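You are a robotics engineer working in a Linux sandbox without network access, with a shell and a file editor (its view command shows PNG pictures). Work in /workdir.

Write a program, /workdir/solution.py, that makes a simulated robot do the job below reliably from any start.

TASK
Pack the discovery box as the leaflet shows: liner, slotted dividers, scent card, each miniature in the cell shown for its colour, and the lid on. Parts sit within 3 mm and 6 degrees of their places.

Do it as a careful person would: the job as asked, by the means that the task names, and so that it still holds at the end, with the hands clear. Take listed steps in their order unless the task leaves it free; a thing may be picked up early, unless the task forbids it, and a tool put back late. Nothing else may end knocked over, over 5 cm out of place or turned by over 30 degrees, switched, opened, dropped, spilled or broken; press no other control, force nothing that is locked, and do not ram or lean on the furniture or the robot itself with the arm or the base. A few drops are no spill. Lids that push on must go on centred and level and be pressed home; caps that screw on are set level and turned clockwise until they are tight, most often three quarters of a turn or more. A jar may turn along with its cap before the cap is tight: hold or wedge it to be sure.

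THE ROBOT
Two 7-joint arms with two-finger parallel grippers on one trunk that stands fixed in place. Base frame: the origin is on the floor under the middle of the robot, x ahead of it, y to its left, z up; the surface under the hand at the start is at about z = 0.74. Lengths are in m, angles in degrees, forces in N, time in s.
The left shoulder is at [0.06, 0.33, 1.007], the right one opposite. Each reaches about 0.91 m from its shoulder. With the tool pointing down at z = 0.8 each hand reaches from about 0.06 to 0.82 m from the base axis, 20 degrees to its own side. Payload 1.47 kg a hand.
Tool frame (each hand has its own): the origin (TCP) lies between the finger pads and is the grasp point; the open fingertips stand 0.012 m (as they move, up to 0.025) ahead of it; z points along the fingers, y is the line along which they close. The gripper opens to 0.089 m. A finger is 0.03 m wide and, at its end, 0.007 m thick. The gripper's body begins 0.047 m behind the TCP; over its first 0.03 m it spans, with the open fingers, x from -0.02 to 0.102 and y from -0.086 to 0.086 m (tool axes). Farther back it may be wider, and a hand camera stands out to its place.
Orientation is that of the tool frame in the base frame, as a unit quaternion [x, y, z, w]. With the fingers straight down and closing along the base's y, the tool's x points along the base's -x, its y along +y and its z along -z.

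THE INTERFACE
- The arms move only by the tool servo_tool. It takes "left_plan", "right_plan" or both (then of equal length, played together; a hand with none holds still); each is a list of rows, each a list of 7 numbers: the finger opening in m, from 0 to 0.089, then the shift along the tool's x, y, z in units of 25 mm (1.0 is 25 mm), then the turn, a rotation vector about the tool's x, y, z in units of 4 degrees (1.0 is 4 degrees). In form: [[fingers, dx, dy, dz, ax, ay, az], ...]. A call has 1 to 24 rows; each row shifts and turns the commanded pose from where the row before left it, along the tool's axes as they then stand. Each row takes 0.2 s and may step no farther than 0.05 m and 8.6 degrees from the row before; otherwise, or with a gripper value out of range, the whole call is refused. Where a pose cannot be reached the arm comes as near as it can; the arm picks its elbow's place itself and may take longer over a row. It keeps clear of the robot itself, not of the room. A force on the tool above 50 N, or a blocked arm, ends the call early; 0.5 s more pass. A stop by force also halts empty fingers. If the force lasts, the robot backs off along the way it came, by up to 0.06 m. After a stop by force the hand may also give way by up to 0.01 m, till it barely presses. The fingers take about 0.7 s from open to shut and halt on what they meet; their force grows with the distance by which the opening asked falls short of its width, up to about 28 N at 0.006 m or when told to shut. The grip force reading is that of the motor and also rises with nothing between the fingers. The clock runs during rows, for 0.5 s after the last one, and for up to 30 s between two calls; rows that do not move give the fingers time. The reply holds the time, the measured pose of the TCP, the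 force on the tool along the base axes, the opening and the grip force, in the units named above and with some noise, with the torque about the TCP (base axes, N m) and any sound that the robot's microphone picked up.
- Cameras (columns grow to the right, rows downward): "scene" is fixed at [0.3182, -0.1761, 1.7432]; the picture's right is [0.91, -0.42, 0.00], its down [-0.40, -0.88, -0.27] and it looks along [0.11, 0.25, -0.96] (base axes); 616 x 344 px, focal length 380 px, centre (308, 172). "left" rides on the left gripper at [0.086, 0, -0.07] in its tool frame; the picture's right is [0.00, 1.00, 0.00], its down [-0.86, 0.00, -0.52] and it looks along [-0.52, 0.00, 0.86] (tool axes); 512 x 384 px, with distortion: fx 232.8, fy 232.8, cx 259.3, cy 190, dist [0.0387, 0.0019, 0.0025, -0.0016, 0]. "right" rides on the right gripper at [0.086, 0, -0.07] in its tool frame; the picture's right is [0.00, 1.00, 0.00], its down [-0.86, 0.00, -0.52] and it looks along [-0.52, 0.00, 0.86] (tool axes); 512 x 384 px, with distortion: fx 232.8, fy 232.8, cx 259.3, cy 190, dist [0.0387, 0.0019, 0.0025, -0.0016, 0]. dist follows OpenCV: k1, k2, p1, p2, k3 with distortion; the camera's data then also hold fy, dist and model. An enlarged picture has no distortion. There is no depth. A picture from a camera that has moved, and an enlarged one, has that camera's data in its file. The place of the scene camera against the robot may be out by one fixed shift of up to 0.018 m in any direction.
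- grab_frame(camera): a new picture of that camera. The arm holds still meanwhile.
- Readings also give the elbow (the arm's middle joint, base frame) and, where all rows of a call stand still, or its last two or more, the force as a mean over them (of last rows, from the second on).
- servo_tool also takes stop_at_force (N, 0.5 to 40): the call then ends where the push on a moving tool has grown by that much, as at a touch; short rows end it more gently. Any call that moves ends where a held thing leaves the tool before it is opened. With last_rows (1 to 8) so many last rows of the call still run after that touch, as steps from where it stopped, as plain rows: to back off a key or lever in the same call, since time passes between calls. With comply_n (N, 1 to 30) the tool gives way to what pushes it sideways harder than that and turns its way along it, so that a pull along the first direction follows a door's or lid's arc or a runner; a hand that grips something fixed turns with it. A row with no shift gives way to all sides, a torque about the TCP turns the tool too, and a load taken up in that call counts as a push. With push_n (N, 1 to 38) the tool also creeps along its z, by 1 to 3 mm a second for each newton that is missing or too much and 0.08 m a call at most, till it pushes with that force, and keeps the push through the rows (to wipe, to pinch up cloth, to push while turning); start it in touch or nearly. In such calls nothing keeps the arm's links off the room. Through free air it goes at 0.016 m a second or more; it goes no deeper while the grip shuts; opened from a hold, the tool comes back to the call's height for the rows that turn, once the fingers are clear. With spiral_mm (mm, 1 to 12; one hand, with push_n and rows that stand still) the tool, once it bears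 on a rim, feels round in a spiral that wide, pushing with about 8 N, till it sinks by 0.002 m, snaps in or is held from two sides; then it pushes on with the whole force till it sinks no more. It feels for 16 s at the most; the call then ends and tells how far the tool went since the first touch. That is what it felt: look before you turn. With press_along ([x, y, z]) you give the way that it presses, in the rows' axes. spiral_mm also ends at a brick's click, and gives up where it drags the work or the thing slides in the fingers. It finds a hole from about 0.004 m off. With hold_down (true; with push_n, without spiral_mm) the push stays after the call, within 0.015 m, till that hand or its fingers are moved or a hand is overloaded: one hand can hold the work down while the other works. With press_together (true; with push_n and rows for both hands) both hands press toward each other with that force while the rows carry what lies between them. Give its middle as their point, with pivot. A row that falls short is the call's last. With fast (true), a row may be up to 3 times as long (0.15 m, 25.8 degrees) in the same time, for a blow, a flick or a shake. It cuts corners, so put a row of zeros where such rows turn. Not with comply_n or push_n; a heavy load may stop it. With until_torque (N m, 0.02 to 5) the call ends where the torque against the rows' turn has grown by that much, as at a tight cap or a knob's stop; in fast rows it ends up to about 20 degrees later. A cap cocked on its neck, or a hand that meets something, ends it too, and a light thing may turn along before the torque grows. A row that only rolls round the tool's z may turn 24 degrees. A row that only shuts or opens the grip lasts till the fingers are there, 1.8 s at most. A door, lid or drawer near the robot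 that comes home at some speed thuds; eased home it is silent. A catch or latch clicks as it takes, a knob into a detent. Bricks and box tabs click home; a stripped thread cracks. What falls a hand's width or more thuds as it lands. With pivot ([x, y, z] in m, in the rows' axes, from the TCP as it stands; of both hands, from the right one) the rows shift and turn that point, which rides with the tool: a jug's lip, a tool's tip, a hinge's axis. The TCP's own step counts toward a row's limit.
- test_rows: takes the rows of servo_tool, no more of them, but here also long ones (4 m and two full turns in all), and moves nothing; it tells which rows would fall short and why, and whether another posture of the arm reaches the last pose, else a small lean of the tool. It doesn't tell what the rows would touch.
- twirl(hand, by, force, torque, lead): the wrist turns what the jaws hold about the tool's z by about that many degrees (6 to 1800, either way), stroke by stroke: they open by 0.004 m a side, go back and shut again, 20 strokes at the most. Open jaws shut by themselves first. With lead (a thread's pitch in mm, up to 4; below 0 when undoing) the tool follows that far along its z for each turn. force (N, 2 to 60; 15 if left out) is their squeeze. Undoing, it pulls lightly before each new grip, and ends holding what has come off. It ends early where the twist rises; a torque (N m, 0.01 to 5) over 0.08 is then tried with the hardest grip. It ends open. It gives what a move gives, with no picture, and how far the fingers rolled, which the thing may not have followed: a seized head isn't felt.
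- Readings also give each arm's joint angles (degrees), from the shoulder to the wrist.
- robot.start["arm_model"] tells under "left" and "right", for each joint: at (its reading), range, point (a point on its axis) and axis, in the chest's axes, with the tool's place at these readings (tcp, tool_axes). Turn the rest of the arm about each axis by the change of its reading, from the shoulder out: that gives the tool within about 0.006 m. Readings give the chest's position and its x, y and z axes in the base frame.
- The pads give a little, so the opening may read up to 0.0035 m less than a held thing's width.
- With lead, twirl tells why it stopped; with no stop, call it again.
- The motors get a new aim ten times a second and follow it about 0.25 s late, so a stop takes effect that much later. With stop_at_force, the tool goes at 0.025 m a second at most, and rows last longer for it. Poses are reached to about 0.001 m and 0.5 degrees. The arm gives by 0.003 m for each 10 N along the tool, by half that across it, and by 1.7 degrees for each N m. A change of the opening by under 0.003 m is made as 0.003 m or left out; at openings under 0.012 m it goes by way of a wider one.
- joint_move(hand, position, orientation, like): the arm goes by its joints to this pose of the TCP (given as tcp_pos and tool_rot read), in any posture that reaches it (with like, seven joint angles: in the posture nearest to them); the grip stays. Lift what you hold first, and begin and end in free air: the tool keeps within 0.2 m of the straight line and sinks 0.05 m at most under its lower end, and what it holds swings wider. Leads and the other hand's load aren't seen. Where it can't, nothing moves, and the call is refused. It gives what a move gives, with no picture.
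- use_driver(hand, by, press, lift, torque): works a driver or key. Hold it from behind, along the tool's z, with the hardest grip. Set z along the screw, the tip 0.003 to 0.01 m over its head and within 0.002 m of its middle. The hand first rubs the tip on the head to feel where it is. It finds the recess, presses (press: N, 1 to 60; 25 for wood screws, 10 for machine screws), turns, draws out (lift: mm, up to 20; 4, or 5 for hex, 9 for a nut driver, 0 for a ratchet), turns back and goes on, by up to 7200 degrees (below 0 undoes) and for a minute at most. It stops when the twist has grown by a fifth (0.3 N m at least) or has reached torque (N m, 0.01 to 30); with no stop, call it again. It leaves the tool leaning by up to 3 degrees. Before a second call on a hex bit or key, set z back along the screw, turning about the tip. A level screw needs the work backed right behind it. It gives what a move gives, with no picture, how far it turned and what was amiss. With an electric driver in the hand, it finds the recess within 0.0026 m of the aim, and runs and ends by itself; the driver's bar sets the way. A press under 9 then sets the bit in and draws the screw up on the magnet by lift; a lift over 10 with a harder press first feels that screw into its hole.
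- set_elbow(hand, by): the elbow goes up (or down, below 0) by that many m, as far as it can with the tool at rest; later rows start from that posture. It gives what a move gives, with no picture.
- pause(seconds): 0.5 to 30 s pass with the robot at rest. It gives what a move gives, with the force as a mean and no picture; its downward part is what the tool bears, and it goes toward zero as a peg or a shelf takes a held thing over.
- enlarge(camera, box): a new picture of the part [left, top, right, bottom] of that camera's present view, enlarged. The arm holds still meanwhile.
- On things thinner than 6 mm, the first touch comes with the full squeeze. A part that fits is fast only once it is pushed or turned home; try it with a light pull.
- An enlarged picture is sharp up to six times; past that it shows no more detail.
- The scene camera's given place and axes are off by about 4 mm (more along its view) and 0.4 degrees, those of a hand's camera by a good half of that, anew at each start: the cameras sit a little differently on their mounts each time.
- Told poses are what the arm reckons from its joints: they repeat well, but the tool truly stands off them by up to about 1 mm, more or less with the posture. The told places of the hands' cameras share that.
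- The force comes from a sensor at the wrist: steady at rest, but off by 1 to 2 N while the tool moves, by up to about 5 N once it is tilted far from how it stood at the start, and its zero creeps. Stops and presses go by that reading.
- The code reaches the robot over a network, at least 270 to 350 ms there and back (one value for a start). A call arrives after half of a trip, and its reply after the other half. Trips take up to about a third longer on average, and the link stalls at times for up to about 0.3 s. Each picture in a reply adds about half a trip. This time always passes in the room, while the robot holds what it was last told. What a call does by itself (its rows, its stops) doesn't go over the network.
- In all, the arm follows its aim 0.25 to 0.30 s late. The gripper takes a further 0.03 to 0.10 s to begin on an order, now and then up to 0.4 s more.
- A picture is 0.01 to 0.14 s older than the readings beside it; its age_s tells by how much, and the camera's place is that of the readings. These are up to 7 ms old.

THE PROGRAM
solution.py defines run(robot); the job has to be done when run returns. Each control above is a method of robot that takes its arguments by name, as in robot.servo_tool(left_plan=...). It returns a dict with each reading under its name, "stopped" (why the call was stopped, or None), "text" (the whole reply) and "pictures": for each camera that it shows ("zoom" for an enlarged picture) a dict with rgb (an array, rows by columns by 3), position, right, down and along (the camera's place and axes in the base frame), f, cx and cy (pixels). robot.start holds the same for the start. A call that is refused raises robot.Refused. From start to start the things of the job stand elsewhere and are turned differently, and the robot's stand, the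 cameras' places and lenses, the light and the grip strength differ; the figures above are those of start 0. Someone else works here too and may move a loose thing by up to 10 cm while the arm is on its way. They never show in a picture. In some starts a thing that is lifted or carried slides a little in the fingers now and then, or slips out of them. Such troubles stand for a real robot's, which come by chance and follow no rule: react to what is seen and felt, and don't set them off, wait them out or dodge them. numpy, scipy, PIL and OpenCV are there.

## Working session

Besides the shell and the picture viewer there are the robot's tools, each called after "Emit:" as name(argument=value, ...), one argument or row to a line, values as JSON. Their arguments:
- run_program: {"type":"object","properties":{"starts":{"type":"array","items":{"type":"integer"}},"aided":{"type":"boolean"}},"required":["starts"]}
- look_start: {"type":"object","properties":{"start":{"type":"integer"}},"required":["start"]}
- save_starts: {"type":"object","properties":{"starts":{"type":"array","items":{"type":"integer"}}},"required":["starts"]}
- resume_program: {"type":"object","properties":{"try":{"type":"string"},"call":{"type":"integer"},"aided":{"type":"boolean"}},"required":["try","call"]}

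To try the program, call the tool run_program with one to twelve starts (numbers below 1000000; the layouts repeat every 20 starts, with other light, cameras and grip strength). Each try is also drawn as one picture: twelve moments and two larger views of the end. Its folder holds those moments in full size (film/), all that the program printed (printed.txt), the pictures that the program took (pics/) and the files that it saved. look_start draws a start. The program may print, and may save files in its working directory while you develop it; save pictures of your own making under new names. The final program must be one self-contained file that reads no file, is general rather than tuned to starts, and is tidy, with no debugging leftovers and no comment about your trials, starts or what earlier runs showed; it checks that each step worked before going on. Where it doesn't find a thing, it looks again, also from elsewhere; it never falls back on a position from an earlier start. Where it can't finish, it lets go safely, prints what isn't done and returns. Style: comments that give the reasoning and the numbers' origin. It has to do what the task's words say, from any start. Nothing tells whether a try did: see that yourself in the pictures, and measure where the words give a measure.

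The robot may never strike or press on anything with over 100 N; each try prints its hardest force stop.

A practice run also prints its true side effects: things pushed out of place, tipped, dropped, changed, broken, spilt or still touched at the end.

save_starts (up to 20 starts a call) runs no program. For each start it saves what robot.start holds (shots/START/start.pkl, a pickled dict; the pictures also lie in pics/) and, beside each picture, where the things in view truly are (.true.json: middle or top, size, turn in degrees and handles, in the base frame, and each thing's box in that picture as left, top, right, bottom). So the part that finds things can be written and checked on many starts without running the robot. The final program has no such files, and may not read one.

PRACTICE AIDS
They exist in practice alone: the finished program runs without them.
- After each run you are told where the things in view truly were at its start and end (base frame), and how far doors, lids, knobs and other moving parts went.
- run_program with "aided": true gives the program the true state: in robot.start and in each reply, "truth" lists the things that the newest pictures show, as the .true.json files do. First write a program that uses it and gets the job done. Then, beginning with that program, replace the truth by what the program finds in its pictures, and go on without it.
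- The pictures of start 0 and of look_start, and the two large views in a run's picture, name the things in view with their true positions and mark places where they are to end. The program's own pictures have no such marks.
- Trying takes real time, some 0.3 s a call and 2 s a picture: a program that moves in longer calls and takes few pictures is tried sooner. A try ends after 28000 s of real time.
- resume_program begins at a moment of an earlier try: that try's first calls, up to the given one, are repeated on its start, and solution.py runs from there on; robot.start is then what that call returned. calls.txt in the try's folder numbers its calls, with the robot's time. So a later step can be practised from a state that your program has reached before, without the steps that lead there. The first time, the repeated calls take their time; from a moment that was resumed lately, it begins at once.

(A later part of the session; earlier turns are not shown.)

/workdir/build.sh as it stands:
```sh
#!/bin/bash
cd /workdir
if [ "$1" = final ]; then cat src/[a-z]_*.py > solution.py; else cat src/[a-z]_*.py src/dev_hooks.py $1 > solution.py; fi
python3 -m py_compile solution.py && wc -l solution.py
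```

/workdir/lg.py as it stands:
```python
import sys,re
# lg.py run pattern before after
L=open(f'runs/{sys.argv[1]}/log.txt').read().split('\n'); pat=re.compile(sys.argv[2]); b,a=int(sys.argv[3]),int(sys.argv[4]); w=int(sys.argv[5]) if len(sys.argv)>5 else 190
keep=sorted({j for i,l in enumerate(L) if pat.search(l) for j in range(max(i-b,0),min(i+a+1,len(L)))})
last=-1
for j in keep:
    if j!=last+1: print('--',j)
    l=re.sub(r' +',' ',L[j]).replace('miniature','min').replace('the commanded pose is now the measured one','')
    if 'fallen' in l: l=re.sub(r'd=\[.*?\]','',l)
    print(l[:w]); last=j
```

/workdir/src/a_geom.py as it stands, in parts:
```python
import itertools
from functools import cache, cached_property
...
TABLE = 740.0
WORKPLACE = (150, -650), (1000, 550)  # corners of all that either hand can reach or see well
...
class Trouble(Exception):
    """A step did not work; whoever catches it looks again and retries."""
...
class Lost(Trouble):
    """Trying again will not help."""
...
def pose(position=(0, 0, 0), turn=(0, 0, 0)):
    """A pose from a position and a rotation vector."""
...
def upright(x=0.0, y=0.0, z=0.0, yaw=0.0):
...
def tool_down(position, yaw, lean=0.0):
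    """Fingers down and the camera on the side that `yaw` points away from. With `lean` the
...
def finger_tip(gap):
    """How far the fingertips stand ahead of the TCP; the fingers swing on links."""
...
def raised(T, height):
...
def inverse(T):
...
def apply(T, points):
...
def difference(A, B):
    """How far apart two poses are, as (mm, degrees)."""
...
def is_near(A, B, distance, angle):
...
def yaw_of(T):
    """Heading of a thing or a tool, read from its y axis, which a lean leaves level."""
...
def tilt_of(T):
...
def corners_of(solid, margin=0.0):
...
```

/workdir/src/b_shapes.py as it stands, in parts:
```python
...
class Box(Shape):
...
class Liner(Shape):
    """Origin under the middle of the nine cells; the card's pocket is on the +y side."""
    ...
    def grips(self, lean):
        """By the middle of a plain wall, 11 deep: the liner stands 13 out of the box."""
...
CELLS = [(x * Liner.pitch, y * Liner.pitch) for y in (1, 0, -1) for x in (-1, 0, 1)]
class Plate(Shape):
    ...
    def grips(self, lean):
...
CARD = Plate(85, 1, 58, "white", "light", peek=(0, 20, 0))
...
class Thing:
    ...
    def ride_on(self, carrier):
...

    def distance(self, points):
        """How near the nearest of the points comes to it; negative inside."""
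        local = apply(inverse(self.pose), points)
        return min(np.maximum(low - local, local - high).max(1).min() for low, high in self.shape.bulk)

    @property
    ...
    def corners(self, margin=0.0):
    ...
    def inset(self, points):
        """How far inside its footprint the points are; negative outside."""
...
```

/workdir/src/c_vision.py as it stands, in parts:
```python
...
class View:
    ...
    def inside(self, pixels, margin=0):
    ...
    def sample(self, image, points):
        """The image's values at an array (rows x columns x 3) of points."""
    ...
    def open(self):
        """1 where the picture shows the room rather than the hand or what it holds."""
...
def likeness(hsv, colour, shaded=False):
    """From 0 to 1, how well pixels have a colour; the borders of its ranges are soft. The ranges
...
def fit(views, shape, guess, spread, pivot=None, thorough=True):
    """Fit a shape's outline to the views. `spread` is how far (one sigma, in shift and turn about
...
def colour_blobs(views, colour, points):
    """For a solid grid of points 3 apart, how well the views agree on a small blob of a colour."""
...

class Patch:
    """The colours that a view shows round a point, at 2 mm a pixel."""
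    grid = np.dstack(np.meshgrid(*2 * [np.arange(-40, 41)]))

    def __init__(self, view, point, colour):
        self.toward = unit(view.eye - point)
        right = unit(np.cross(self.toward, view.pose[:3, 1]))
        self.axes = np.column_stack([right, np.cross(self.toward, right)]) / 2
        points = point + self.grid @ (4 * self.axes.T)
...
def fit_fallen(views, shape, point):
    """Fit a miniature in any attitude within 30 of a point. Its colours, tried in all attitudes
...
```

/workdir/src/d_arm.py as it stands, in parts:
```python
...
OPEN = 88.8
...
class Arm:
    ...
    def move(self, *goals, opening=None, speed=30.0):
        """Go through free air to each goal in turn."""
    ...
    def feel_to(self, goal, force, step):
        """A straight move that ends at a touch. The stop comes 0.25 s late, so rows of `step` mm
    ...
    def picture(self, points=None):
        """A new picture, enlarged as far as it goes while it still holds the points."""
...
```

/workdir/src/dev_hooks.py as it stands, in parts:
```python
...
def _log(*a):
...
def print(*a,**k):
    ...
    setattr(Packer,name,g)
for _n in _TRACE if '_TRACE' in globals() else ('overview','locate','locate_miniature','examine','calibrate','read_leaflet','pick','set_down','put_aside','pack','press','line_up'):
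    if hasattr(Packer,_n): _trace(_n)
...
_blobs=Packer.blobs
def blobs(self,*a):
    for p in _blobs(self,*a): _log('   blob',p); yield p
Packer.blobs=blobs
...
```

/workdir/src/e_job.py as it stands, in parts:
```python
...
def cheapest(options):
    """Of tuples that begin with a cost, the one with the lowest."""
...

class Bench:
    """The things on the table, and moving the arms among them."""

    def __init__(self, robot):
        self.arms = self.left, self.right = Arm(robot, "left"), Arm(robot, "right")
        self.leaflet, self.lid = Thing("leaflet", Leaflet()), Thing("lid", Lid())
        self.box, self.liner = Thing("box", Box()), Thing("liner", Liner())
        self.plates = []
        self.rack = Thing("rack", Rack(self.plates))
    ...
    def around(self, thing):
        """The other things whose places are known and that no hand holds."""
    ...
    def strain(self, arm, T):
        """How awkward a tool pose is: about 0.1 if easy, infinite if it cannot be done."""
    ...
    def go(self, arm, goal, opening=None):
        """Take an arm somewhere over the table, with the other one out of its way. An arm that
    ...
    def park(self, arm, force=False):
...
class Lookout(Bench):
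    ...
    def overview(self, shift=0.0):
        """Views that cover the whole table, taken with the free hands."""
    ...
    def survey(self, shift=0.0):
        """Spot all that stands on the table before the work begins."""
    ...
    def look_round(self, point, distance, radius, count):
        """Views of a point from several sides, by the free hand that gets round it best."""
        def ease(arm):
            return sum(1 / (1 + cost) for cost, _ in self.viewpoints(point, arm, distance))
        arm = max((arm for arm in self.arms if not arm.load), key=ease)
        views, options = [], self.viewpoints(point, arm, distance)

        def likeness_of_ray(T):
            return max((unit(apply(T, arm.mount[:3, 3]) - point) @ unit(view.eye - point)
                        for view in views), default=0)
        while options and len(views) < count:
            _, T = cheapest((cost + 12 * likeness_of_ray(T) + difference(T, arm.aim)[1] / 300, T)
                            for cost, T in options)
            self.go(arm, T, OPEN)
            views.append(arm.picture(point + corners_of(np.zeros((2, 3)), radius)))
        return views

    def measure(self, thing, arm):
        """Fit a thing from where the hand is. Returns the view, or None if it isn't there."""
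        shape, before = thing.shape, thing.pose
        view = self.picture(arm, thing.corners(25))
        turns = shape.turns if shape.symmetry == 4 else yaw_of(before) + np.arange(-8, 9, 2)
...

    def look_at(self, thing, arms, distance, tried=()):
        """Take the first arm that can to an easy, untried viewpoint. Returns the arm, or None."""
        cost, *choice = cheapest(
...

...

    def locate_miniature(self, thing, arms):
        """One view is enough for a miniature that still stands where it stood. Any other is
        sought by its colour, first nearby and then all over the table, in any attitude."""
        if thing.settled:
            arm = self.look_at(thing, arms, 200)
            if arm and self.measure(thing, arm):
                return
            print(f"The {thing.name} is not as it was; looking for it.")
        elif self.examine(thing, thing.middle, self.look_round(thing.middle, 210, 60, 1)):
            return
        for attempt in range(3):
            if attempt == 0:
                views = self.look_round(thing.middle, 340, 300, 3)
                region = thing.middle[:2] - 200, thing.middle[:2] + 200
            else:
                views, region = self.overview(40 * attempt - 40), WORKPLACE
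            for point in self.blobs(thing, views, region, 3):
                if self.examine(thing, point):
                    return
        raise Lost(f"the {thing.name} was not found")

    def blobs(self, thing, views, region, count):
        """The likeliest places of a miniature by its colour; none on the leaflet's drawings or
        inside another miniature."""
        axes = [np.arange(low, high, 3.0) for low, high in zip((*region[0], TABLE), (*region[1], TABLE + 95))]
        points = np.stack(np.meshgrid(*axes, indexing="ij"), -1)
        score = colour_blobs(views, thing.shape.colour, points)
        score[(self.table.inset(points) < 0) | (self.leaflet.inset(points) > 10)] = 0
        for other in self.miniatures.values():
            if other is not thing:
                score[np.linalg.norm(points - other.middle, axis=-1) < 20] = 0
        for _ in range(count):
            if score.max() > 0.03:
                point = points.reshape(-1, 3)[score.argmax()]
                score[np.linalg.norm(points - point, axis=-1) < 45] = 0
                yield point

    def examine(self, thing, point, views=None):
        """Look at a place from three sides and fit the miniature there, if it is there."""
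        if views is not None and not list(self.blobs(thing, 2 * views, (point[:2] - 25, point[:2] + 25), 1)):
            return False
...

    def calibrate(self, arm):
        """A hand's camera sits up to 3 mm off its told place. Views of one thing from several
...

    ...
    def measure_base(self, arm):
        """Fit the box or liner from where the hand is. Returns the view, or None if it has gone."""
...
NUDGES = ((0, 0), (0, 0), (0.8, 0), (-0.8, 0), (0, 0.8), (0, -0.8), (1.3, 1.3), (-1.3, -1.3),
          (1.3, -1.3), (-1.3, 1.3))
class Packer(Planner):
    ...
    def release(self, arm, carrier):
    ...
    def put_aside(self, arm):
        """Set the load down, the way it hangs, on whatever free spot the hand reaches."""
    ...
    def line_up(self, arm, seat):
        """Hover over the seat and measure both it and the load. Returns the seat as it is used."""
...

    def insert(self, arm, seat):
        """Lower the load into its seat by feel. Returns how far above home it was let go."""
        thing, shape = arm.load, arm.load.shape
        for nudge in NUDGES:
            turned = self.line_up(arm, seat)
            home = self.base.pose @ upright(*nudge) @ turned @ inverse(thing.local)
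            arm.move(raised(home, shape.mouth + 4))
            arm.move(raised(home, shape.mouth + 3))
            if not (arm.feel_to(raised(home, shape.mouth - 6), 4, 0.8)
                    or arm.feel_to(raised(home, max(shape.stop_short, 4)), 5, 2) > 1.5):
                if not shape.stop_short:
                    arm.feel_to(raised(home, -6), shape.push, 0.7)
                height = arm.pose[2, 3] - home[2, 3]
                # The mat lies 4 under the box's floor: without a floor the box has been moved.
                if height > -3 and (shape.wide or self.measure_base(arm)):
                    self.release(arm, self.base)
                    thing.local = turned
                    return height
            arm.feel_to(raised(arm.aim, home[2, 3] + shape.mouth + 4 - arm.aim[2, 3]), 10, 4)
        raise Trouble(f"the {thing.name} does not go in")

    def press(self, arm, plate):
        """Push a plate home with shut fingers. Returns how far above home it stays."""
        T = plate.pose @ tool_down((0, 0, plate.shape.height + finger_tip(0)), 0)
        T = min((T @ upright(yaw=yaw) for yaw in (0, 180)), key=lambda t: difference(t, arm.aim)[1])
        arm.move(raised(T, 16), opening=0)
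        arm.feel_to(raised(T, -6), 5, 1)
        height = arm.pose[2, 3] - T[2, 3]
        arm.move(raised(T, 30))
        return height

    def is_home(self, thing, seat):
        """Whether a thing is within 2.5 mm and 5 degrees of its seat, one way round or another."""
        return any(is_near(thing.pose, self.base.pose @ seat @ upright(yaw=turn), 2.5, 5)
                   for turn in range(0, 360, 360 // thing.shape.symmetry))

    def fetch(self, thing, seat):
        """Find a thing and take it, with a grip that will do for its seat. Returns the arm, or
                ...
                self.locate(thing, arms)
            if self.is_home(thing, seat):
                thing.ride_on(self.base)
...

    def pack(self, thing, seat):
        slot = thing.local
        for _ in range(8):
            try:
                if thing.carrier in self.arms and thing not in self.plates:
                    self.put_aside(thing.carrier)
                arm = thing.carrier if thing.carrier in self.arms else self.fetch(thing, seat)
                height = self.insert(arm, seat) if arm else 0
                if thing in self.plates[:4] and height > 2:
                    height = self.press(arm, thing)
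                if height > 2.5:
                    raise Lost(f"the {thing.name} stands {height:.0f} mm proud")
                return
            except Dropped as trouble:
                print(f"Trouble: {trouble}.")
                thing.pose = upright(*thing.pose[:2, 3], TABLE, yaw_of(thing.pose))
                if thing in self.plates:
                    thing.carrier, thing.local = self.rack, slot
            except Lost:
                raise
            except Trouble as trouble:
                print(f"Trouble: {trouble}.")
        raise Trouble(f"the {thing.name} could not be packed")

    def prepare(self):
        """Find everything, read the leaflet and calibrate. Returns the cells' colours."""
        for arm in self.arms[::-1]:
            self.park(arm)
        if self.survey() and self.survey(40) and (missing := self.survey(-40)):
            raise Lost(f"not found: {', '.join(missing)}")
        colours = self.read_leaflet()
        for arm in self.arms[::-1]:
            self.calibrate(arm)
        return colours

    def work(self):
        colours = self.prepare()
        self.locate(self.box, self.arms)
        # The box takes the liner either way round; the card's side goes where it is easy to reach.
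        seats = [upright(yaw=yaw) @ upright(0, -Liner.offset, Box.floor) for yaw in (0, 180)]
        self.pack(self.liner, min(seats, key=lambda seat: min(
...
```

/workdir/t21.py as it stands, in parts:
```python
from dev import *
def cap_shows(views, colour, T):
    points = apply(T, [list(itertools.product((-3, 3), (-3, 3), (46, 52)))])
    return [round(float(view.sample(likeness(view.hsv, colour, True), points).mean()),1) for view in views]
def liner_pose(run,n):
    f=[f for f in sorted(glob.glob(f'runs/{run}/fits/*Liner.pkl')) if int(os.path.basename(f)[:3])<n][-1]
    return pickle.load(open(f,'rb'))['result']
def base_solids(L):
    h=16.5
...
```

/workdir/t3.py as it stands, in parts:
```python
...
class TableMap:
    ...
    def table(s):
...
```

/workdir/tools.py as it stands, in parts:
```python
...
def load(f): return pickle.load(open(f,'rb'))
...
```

```bash
cd /workdir; grep -h "^press" runs/01[234]*/log.txt | cut -c1-32 | sort | uniq -c; python3 - <<'E'
def sub(f,a,b,n=1):
    s=open(f).read(); assert s.count(a)>=1,(f,a); open(f,'w').write(s.replace(a,b,n))
def between(f,a,z,b):
    s=open(f).read(); i=s.index(a); j=s.index(z,i) if z else len(s); open(f,'w').write(s[:i]+b+s[j:])
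d='src/d_arm.py'; e='src/e_job.py'; c='src/c_vision.py'; b='src/b_shapes.py'
sub(c,'''class Patch:''','''def cap_shows(views, colour, T):
    """From 0 to 1, how well the views show a colour where the cap of a miniature at T would be."""
    points = apply(T, [list(itertools.product((-3, 3), (-3, 3), (46, 52)))])
    return np.mean([view.sample(likeness(view.hsv, colour, True), points) for view in views])


class Patch:''')
sub(b,'''    def distance(self, points):
        """How near the nearest of the points comes to it; negative inside."""
        local = apply(inverse(self.pose), points)
        return min(np.maximum(low - local, local - high).max(1).min() for low, high in self.shape.bulk)
''','''    def distance(self, points, blocks=None):
        """How near the nearest of the points comes to its bulk or other blocks; negative inside."""
        local = apply(inverse(self.pose), points)
        return min(np.maximum(low - local, local - high).max(-1).min()
                   for low, high in blocks or self.shape.bulk)
''')
between(e,'        while options and len(views) < count:','    def measure(self','''        while options and len(views) < count:
            _, index = cheapest((cost + 12 * likeness_of_ray(T) + difference(T, arm.aim)[1] / 300, i)
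                                for i, (cost, T) in enumerate(options))
            with contextlib.suppress(Short):  # another side will do
                self.go(arm, options.pop(index)[1], OPEN)
                views.append(arm.picture(point + corners_of(np.zeros((2, 3)), radius)))
        return views

''')
sub('src/a_geom.py','import itertools','import contextlib\nimport itertools')
between(e,'    def locate_miniature(self','    def calibrate(self','''    def locate_miniature(self, thing, arms):
        """One view is enough for a miniature that still stands where it stood. Any other is
        sought by its colour, first nearby and then all over the table, in any attitude."""
        if thing.settled:
            arm = self.look_at(thing, arms, 200)
            if arm and self.measure(thing, arm):
                return
            print(f"The {thing.name} is not as it was; looking for it.")
        middle, examined = thing.middle, []
        for attempt in range(3):
            if attempt == 0:
                views, region = self.look_round(middle, 320, 300, 3), (middle[:2] - 190, middle[:2] + 190)
            else:
                views, region = self.overview(40 * attempt - 40), WORKPLACE
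            for point in self.blobs(thing, views, region)[:3]:
                if sum(np.linalg.norm(point - old) < 20 for old in examined) < 2:
                    examined.append(point)
                    if self.examine(thing, point):
                        return
        raise Lost(f"the {thing.name} was not found")

    def blobs(self, thing, views, region):
        """Where a miniature may be by its colour, the likeliest places first. Other parts and
        the leaflet's drawings have such colours too."""
        axes = [np.arange(low, high, 3.0)
                for low, high in zip((*region[0], TABLE), (*region[1], TABLE + 95))]
        points = np.stack(np.meshgrid(*axes, indexing="ij"), -1)
        score = colour_blobs(views, thing.shape.colour, points) if views else 0 * points[..., 0]
        peaks = (score == ndimage.maximum_filter(score, 15)) & (score > 0.03)
        merit = score[peaks] * np.exp(-np.linalg.norm(points[peaks] - thing.middle, axis=1) / 300)
        return [point for point in points[peaks][np.argsort(-merit)]
                if self.table.inset(point) > 0 and self.leaflet.inset(point) < 10
                and all(other.distance(point, other.shape.solids) > 8 for other in self.around(thing))]

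    def examine(self, thing, point):
        """Look at a place from three sides and fit the miniature there, if it is there. In a
        cell too little of it shows for a fit, but the cell tells its pose."""
        views, colour = self.look_round(point, 210, 55, 3), thing.shape.colour
        if len(views) < 3:
            return False
        cells = [self.liner.pose @ upright(*cell) for cell in CELLS if self.base is self.liner]
        found = [T for T in cells if cap_shows(views, colour, T) > 0.7]
        if not found:
            result = fit_fallen(views, thing.shape, point)
            if result.merit < 0.56 or cap_shows(views, colour, result.pose) < 0.5:
                return False
            found = [result.pose]
        thing.pose = found[0]
        thing.settled = tilt_of(thing.pose) < 5 and self.box.inset(thing.middle) < 0
        return True

''')
between(e,'    def insert(self','    def is_home(self','''    def insert(self, arm, seat):
        """Lower the load into its seat by feel, and let go if it has got there."""
        thing, shape = arm.load, arm.load.shape
        for nudge in NUDGES:
            turned = self.line_up(arm, seat)
            home = self.base.pose @ upright(*nudge) @ turned @ inverse(thing.local)
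            arm.move(raised(home, shape.mouth + 4))
            arm.move(raised(home, shape.mouth + 3))
            if not (arm.feel_to(raised(home, shape.mouth - 6), 4, 0.8)
                    or arm.feel_to(raised(home, max(shape.stop_short, 4)), 5, 2) > 1.5):
                if not shape.stop_short:
                    arm.feel_to(raised(home, -6), shape.push, 0.7)
                # The mat lies 4 under the box's floor: without a floor the box has been moved.
                if (-3 < arm.pose[2, 3] - home[2, 3] - shape.stop_short < 2.5
                        and (shape.wide or self.measure_base(arm))):
                    self.release(arm, self.base)
                    thing.local = turned
                    return
            arm.feel_to(raised(arm.aim, home[2, 3] + shape.mouth + 4 - arm.aim[2, 3]), 10, 4)
        raise Trouble(f"the {thing.name} does not go in")

    def press(self, arm, plate):
        """Push a plate home with shut fingers, harder if it stays more than 2 proud."""
        T = plate.pose @ tool_down((0, 0, plate.shape.height + finger_tip(0)), 0)
        T = min((T @ upright(yaw=yaw) for yaw in (0, 180)), key=lambda t: difference(t, arm.aim)[1])
        for force in (5, 10, 15):
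            arm.move(raised(T, 16), opening=0)
            arm.feel_to(raised(T, -6), force, 1)
            height = arm.pose[2, 3] - T[2, 3]
            arm.move(raised(T, 30))
            if height < 2:
                return
        raise Lost(f"the {plate.name} stands {height:.0f} mm proud")

''')
between(e,'    def pack(self',None,'''    def pack(self, thing, seat):
        """Fetch a thing and set it into its seat, starting afresh after each trouble."""
        slot = thing.local
        for _ in range(8):
            try:
                if thing.carrier in self.arms and thing not in self.plates:
                    self.put_aside(thing.carrier)
                arm = thing.carrier if thing.carrier in self.arms else self.fetch(thing, seat)
                if arm:
                    self.insert(arm, seat)
                    if thing.shape.stop_short:
                        self.press(arm, thing)
                return
            except Dropped as trouble:
                print(f"Trouble: {trouble}.")
                thing.pose = upright(*thing.pose[:2, 3], TABLE, yaw_of(thing.pose))
                if thing in self.plates:
                    thing.carrier, thing.local = self.rack, slot
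            except Lost:
                raise
            except Trouble as trouble:
                print(f"Trouble: {trouble}.")
        raise Lost(f"the {thing.name} could not be packed")

    def prepare(self):
        """Find everything, read the leaflet and calibrate. Returns the cells' colours."""
        for arm in self.arms[::-1]:
            self.park(arm)
        if self.survey() and self.survey(40) and (missing := self.survey(-40)):
            raise Lost(f"not found: {', '.join(missing)}")
        colours = insist(self.read_leaflet)
        for arm in self.arms[::-1]:
            insist(self.calibrate, arm)
        return colours

    def check_cells(self, colours):
        """Look into the box and pack again any miniature whose cap does not show in its cell."""
        views = self.look_round(self.liner.middle + 30 * Z, 230, 70, 3)
        for colour, cell in zip(colours, CELLS):
            thing = self.miniatures[colour]
            if cap_shows(views, colour, thing.pose) < 0.5:
                print(f"The {thing.name} does not show in its cell; looking again.")
                thing.ride_on(None)
                self.pack(thing, upright(*cell))

    def check_lid(self, seat):
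        view = self.picture(self.look_at(self.lid, self.arms, 250), self.lid.corners(10))
        result = fit([view], self.lid.shape, self.lid.pose, self.lid.shape.spread)
        self.lid.pose = result.pose
        if result.merit < 0.6 or not self.is_home(self.lid, seat):
            raise Trouble("the lid does not show in its place")

    def work(self):
        colours = self.prepare()
        insist(self.locate, self.box, self.arms)
        # The box takes the liner either way round; the card's side goes where it is easy to reach.
        seats = [upright(yaw=yaw) @ upright(0, -Liner.offset, Box.floor) for yaw in (0, 180)]
        self.pack(self.liner, min(seats, key=lambda seat: min(
            self.strain(self.left, self.box.pose @ seat @ upright(0, 56) @ grip)
            for grip in CARD.grips(0))))
        # From now on the liner is what is measured, and the box goes with it.
        self.liner.ride_on(None)
        self.box.ride_on(self.liner)
        self.base = self.liner
        half = Liner.pitch / 2
        seats = (upright(0, half), upright(0, -half), upright(half, yaw=90), upright(-half, yaw=90),
                 upright(0, np.mean(Liner.pocket)))
        for plate, seat in zip(self.plates, seats):
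            self.pack(plate, seat)
        for colour, cell in zip(colours, CELLS):
            self.pack(self.miniatures[colour], upright(*cell))
        self.check_cells(colours)
        seat = upright(0, Liner.offset, Box.height - Box.floor)
        self.pack(self.lid, seat)
        insist(self.check_lid, seat)

    def unpacked(self):
        liner = [] if self.base is self.liner else [self.liner]
        return liner + [thing for thing in (*self.plates, *self.miniatures.values(), self.lid)
                        if thing.carrier is not self.liner]

    def withdraw(self):
        """Leave with empty hands, well clear of everything."""
        for arm in sorted(self.arms, key=lambda arm: not arm.load):
            with contextlib.suppress(Trouble):
                if arm.load:
                    insist(self.put_aside, arm)
                self.park(arm)


def run(robot):
    packer = Packer(robot)
    try:
        packer.work()
        print("The box is packed and closed.")
    except (Trouble, robot.Refused) as trouble:
        names = ", ".join(thing.name for thing in packer.unpacked())
        print(f"Not done: {trouble}." + (f" Not packed: {names}." if names else ""))
    packer.withdraw()
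''')
sub(e,'''class Bench:''','''def insist(step, *arguments):
    """Try a step up to three times."""
    for _ in range(2):
        try:
            return step(*arguments)
        except Lost:
            raise
        except Trouble as trouble:
            print(f"Trouble: {trouble}.")
    return step(*arguments)


class Bench:''')
sub(e,'''        """Take the first arm that can to an easy, untried viewpoint. Returns the arm, or None."""''','''        """Take the first arm that can to an easy, untried viewpoint. Returns the arm, or None."""''')
sub('src/dev_hooks.py','''    for p in _blobs(self,*a): _log('   blob',p); yield p''','''    r=_blobs(self,*a); _log('   blobs',np.round(r[:4]).tolist()); return r''')
sub('src/dev_hooks.py',"""'press','line_up'):""","""'press','line_up','check_cells','check_lid'):""")
open('src/dev_hooks.py','a').write('''
_cap=cap_shows
def cap_shows(views,colour,T):
    r=_cap(views,colour,T)
    if r>0.25: _log(f'   cap {colour} {r:.2f}')
    return r
''')
E
./build.sh; python3 t18.py | tail -2; python3 t5.py
```

```text
      1 press left first black divider c
      7 press left first yellow divider 
      1 press left lid   c359 j=[39, 29,
      1 press left lid   c401 j=[-130, -
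      7 press left second yellow divider
1913 solution.py
right 10 []
right 20 []
0 [] l0:0.1 l0:0.5 l0:0.2 l0:0.2 l0:0.2 l0:0.2 | l0:0.1 l0:0.9 l0:0.9 r0:0.0 r10:0.1 l0:0.3 r0:0.0 l0:0.0 l0:1.2 | l0:0.2 | lying l0:0.2>(436,56,90) r35:0.8>(630,-102,0) 15s 1s 3s
1 [] l0:0.0 l0:0.9 l0:0.2 l0:0.1 l0:0.1 l0:0.1 | r0:0.1 r0:0.0 l0:0.0 r0:0.1 l0:0.0 r0:0.3 l0:0.2 r0:0.0 r0:0.1 | r0:0.1 | lying r55:0.1>(428,-112,0) r35:0.1>(542,-246,0) 15s 1s 3s
2 [] l0:0.3 l0:1.3 l0:0.3 l0:0.2 l0:0.2 l0:0.2 | r48:0.9>(554,-26,0) l0:1.3 l0:0.1 r10:0.1 l0:0.6 r10:0.0 r0:0.1>(554,-26,0) l0:0.5 r0:0.0>(554,-26,0) | l0:0.1 | lying XX r35:4.0>(702,-68,0) 15s 6s 2s
3 [] l0:0.2 l0:1.0 l0:0.2 r0:0.6 l0:0.2 l0:0.2 | r0:0.0 r0:0.3 r0:0.1 r0:0.5 r0:0.0 r10:0.2 r0:0.1 r0:0.1 r0:0.0 | r0:0.1 | lying r0:0.0>(407,-79,90) r45:0.5>(721,75,90) 14s 1s 2s
4 [] l0:0.4 l0:0.1 l0:0.1 l0:0.1 l0:0.1 l0:0.1 | r0:0.1 r0:0.0 r0:0.1 r0:0.0 r0:0.0 r20:0.2>(544,-78,0) l0:0.1 r0:0.1 r0:0.0 | r0:0.0 | lying r0:0.1>(369,-259,90) r0:0.0>(659,-11,90) 15s 3s 2s
5 [] l0:0.1 l0:0.6 l0:0.4 l0:0.2 l0:0.2 l0:0.2 | r0:0.1 r0:0.0 l0:0.1 l0:0.5 r0:0.0 r0:0.1 l0:0.0 r0:0.0 r0:0.0 | r0:0.2 | lying r35:0.3>(616,-108,0) r35:2.2>(590,-190,0) 15s 1s 3s
6 [] l0:0.3 l0:1.1 l0:0.2 l0:0.2 l0:0.2 l0:0.2 | r0:0.1 r10:0.2 r0:0.1 r0:0.1 r48:0.2>(548,-328,0) l0:0.0 r0:0.1 l0:0.0 l0:0.1 | r0:0.0 | lying r25:0.0>(735,-161,90) r55:0.3>(420,-338,0) 15s 2s 2s
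7 [] l0:0.0 l0:1.5 l0:0.5 l0:0.2 l0:0.2 l0:0.2 | l0:0.0 l0:0.1 l0:0.2 r0:1.1 r0:0.0 r0:0.0 l0:0.0 l0:0.2 l0:0.5 | r0:0.1 | lying l0:0.6>(578,236,90) l0:0.1>(519,309,90) 16s 1s 3s
8 [] l0:0.2 l0:1.1 l0:0.1 l0:0.1 l0:0.1 l0:0.1 | r0:0.1 r0:0.1 l0:0.6 l0:0.1 r0:0.1 r0:0.0 l0:0.0 r0:0.0 r0:0.0 | r0:0.1 | lying r0:0.1>(414,4,90) l45:0.6>(521,115,90) 15s 1s 2s
9 [] l0:0.1 l0:1.1 l0:0.1 l0:0.1 l0:0.1 l0:0.2 | l0:0.1 r10:0.0 r10:0.1 l0:0.7 r0:0.0 r10:0.0 l0:0.0 r0:0.1 r0:0.1 | r0:0.1 | lying l0:0.1>(398,28,90) r35:0.5>(630,-224,0) 15s 1s 3s
10 [] l0:0.1 l0:0.4 l0:0.1 l0:0.1 l0:0.1 l0:0.1 | r0:0.1 r20:0.3>(574,-212,0) r0:0.2 r0:0.1 r0:0.0 r10:0.4 r0:0.1 r0:0.2 r10:0.2 | r0:0.1 | lying r45:0.1>(655,-195,90) r45:7.2>(672,30,90) 15s 2s 1s
11 [] l0:0.0 l0:0.7 l0:0.1 l0:0.1 l0:0.1 l0:0.1 | r0:0.1 r0:0.2 r0:0.0 r0:0.1 r0:1.0 r0:0.0 r0:0.3 r0:0.1 r0:0.1 | r0:0.3 | lying r55:1.1>(498,-128,0) r0:0.2>(512,-44,90) 15s 1s 2s
12 [] l0:0.0 l0:0.6 l0:0.3 l0:0.1 l0:0.1 l0:0.1 | r0:0.0>(450,-4,0) r0:0.1>(450,-4,0) r0:0.0>(450,-4,0) r10:0.3>(450,-4,0) l10:1.1 l10:0.8 l10:0.3 r0:0.1>(450,-4,0) r0:0.1>(450,-4,0) | l0:0.7 | lying r55:3.5>(390,-18,0) r45:0.1>(486,16,90) 15s 17s 3s
13 [] l0:0.1 l0:0.5 l0:0.3 l0:0.3 l0:0.3 l0:0.3 | r0:0.0 r0:0.1 r0:0.1 l0:0.1 r0:0.0 r0:0.0 l0:0.0 r0:0.1 r0:0.0 | r0:0.1 | lying r55:1.2>(352,-50,0) r35:0.1>(326,58,0) 15s 1s 3s
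14 [] l0:0.1 l0:0.5 l0:0.5 l0:0.2 l0:0.2 l0:0.2 | r0:0.1 r0:0.0 l0:0.0 r0:0.0 r0:0.4 r0:0.2 l0:0.2 r0:0.1 r0:0.1 | r0:0.1 | lying r0:0.2>(411,-251,90) r55:0.6>(404,-198,0) 15s 1s 3s
15 [] l0:2.1 l0:0.2 l0:0.2 l0:0.2 l0:0.2 l0:0.2 | r0:0.2 r0:0.0 r0:0.0 r0:0.0 r0:0.1 r0:0.1 r0:0.0 r0:0.3 r0:0.4 | r0:0.1 | lying l35:0.2>(574,26,0) r35:0.1>(592,104,0) 14s 1s 3s
16 [] l0:0.2 l0:0.1 l0:0.1 l0:0.1 l0:0.1 l0:0.1 | r0:0.1 r0:0.1 l0:0.1 r0:0.1 r0:0.1 r0:0.1 r0:0.1 r10:0.2 r0:0.0 | r0:0.0 | lying r0:0.1>(651,-163,90) r55:0.0>(580,-226,0) 15s 1s 2s
17 [] l0:0.5 l0:0.3 l0:0.3 l0:0.2 l0:0.2 l0:0.2 | r0:0.1 l0:0.3 l0:0.2 l0:0.3 r0:0.0 r0:0.0 r0:0.1 r0:0.2 r0:0.0 | r0:0.0 | lying r35:0.2>(644,-134,0) l45:0.0>(358,38,90) 15s 1s 2s
18 [] l0:0.2 l0:0.1 l0:0.1 l0:0.1 l0:0.1 l0:0.1 | r0:0.1 r0:0.2 r0:0.0 r0:0.0 r0:0.0 r0:0.1 r0:0.0 r0:0.0 r0:0.1 | r0:0.2 | lying r0:0.1>(567,7,90) r55:4.1>(322,-134,0) 15s 1s 3s
19 [] l0:0.0 l0:0.2 l0:0.2 l0:0.2 l0:0.2 l0:0.2 | l0:0.4 r0:0.1 r0:0.0 r0:0.1 r0:0.0 r0:0.2 l0:0.1 r0:0.0 l0:0.1 | r0:0.1 | lying r35:2.7>(534,-18,0) r35:0.2>(606,18,0) 15s 1s 3sTraceback (most recent call last):
  File "/workdir/t18.py", line 16, in <module>
    print(arm.side,lean,[ (round(arm.slack(m.pose@g)),round(arm.slack(raised(m.pose@g,CARRY-(m.pose@g)[2,3]))),P.is_clear(m.pose@g),round(P.effort(arm,m,m.pose,g),1)) for g in gs if arm.slack(m.pose@g)>-5])
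                                                                                                               ^^^^^^^^^^
AttributeError: 'Packer' object has no attribute 'is_clear'
```

```bash
cd /workdir; r=$(grep -l "^press left first black" runs/01[234]*/log.txt | cut -d/ -f2); echo $r; python3 lg.py $r '^press left first black' 7 2 150; for r in runs/01[34]*/log.txt; do grep "feel" $r | awk '{split($3,a,">"); if (a[1]-a[2]==10) printf "%s ", $4}' | sed 's/short=//g'; echo; done
```

```text
014_start140
-- 56
line_up left c73 j=[-8, -17, 14, 161, 6, 36, 75] [361.7 309.2 821.9 yaw -104.4 tilt 0.2]
 fit012 Liner m=1.00 n=195 [647.1 87.7 745.9 yaw 8.0 tilt 1.5] d=[-0.03, 0.02, 0.47, -0.11, -0.14, -0.13] 
 fit013 Plate m=0.98 n=95 [642.6 103.0 812.5 yaw -171.8 tilt 1.5] d=[-1.7, -0.06, -0.7, 0.11, 0.34, 0.01] 
 feel l 839>830 short=0.0 err=[-0.3, 0.0, -0.2] dF=[0.0, 0.0, 0.0] gap=1.9 c80
 feel l 830>800 short=0.0 err=[0.6, 0.0, -0.7] dF=[0.4, -0.2, -0.1] gap=1.9 c81
 feel l 800>790 short=9.2 err=[0.6, -0.1, 9.2] dF=[0.0, 0.1, 0.3] gap=1.9 c82
 fit014 Liner m=1.00 n=130 [647.3 87.8 746.5 yaw 8.1 tilt 1.0] d=[0.25, 0.1, 0.67, -0.12, -0.39, 0.09] 
press left first black divider c85 j=[7, 42, 18, 82, -13, 60, 36] [648.2 104.5 829.4 yaw -172.0 tilt 1.6]
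 feel l 823>801 short=5.5 err=[-0.3, -0.2, 5.5] dF=[-0.5, -0.3, 1.0] gap=0.0 c87
pack second black divider c88
0.0 

0.0 
0.0 0.0 
6.7 9.2 5.8 7.7 6.1 6.2 5.9 6.1 5.7 5.2 6.2 6.5 0.0 0.0 
7.3 6.6 6.3 7.0 7.1 6.0 5.5 5.9 5.9 4.1 6.3 6.1 0.0 
6.8 5.3 5.9 0.0 7.0 6.4 
7.3 5.5 0.0 5.2 7.5 6.5 6.6 5.9 5.7 5.5 6.0 6.0 6.1 0.0 6.1 0.0 4.9 
```

```bash
cd /workdir; python3 - <<'E'
def sub(f,a,b,n=1):
    s=open(f).read(); assert s.count(a)>=1,(f,a); open(f,'w').write(s.replace(a,b,n))
e='src/e_job.py'
sub(e,'''                if not shape.stop_short:
                    arm.feel_to(raised(home, -6), shape.push, 0.7)
''','''                for force in (shape.push, shape.push + 3):
                    if arm.pose[2, 3] - home[2, 3] > shape.stop_short + 2:
                        arm.feel_to(raised(home, shape.stop_short or -6), force, 0.7)
''')
sub(e,'''        view = self.picture(self.look_at(self.lid, self.arms, 250), self.lid.corners(10))
        result = fit([view], self.lid.shape, self.lid.pose, self.lid.shape.spread)
        self.lid.pose = result.pose
        if result.merit < 0.6 or not self.is_home(self.lid, seat):
            raise Trouble("the lid does not show in its place")
''','''        views = self.look_round(self.lid.middle, 250, 85, 2)
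        result = fit(views, self.lid.shape, self.lid.pose, self.lid.shape.spread)
        if result.merit < 0.6 or not self.is_seated(self.lid.shape, result.pose, seat):
            raise Trouble("the lid does not show in its place")
''')
sub(e,'''    def is_home(self, thing, seat):
        """Whether a thing is within 2.5 mm and 5 degrees of its seat, one way round or another."""
        return any(is_near(thing.pose, self.base.pose @ seat @ upright(yaw=turn), 2.5, 5)
                   for turn in range(0, 360, 360 // thing.shape.symmetry))
''','''    def is_seated(self, shape, T, seat):
        """Whether T is within 2.5 mm and 5 degrees of a seat, one way round or another."""
        return any(is_near(T, self.base.pose @ seat @ upright(yaw=turn), 2.5, 5)
                   for turn in range(0, 360, 360 // shape.symmetry))
''')
sub(e,'self.is_home(thing, seat)','self.is_seated(thing.shape, thing.pose, seat)')
E
./build.sh
```

```text
1913 solution.py
```

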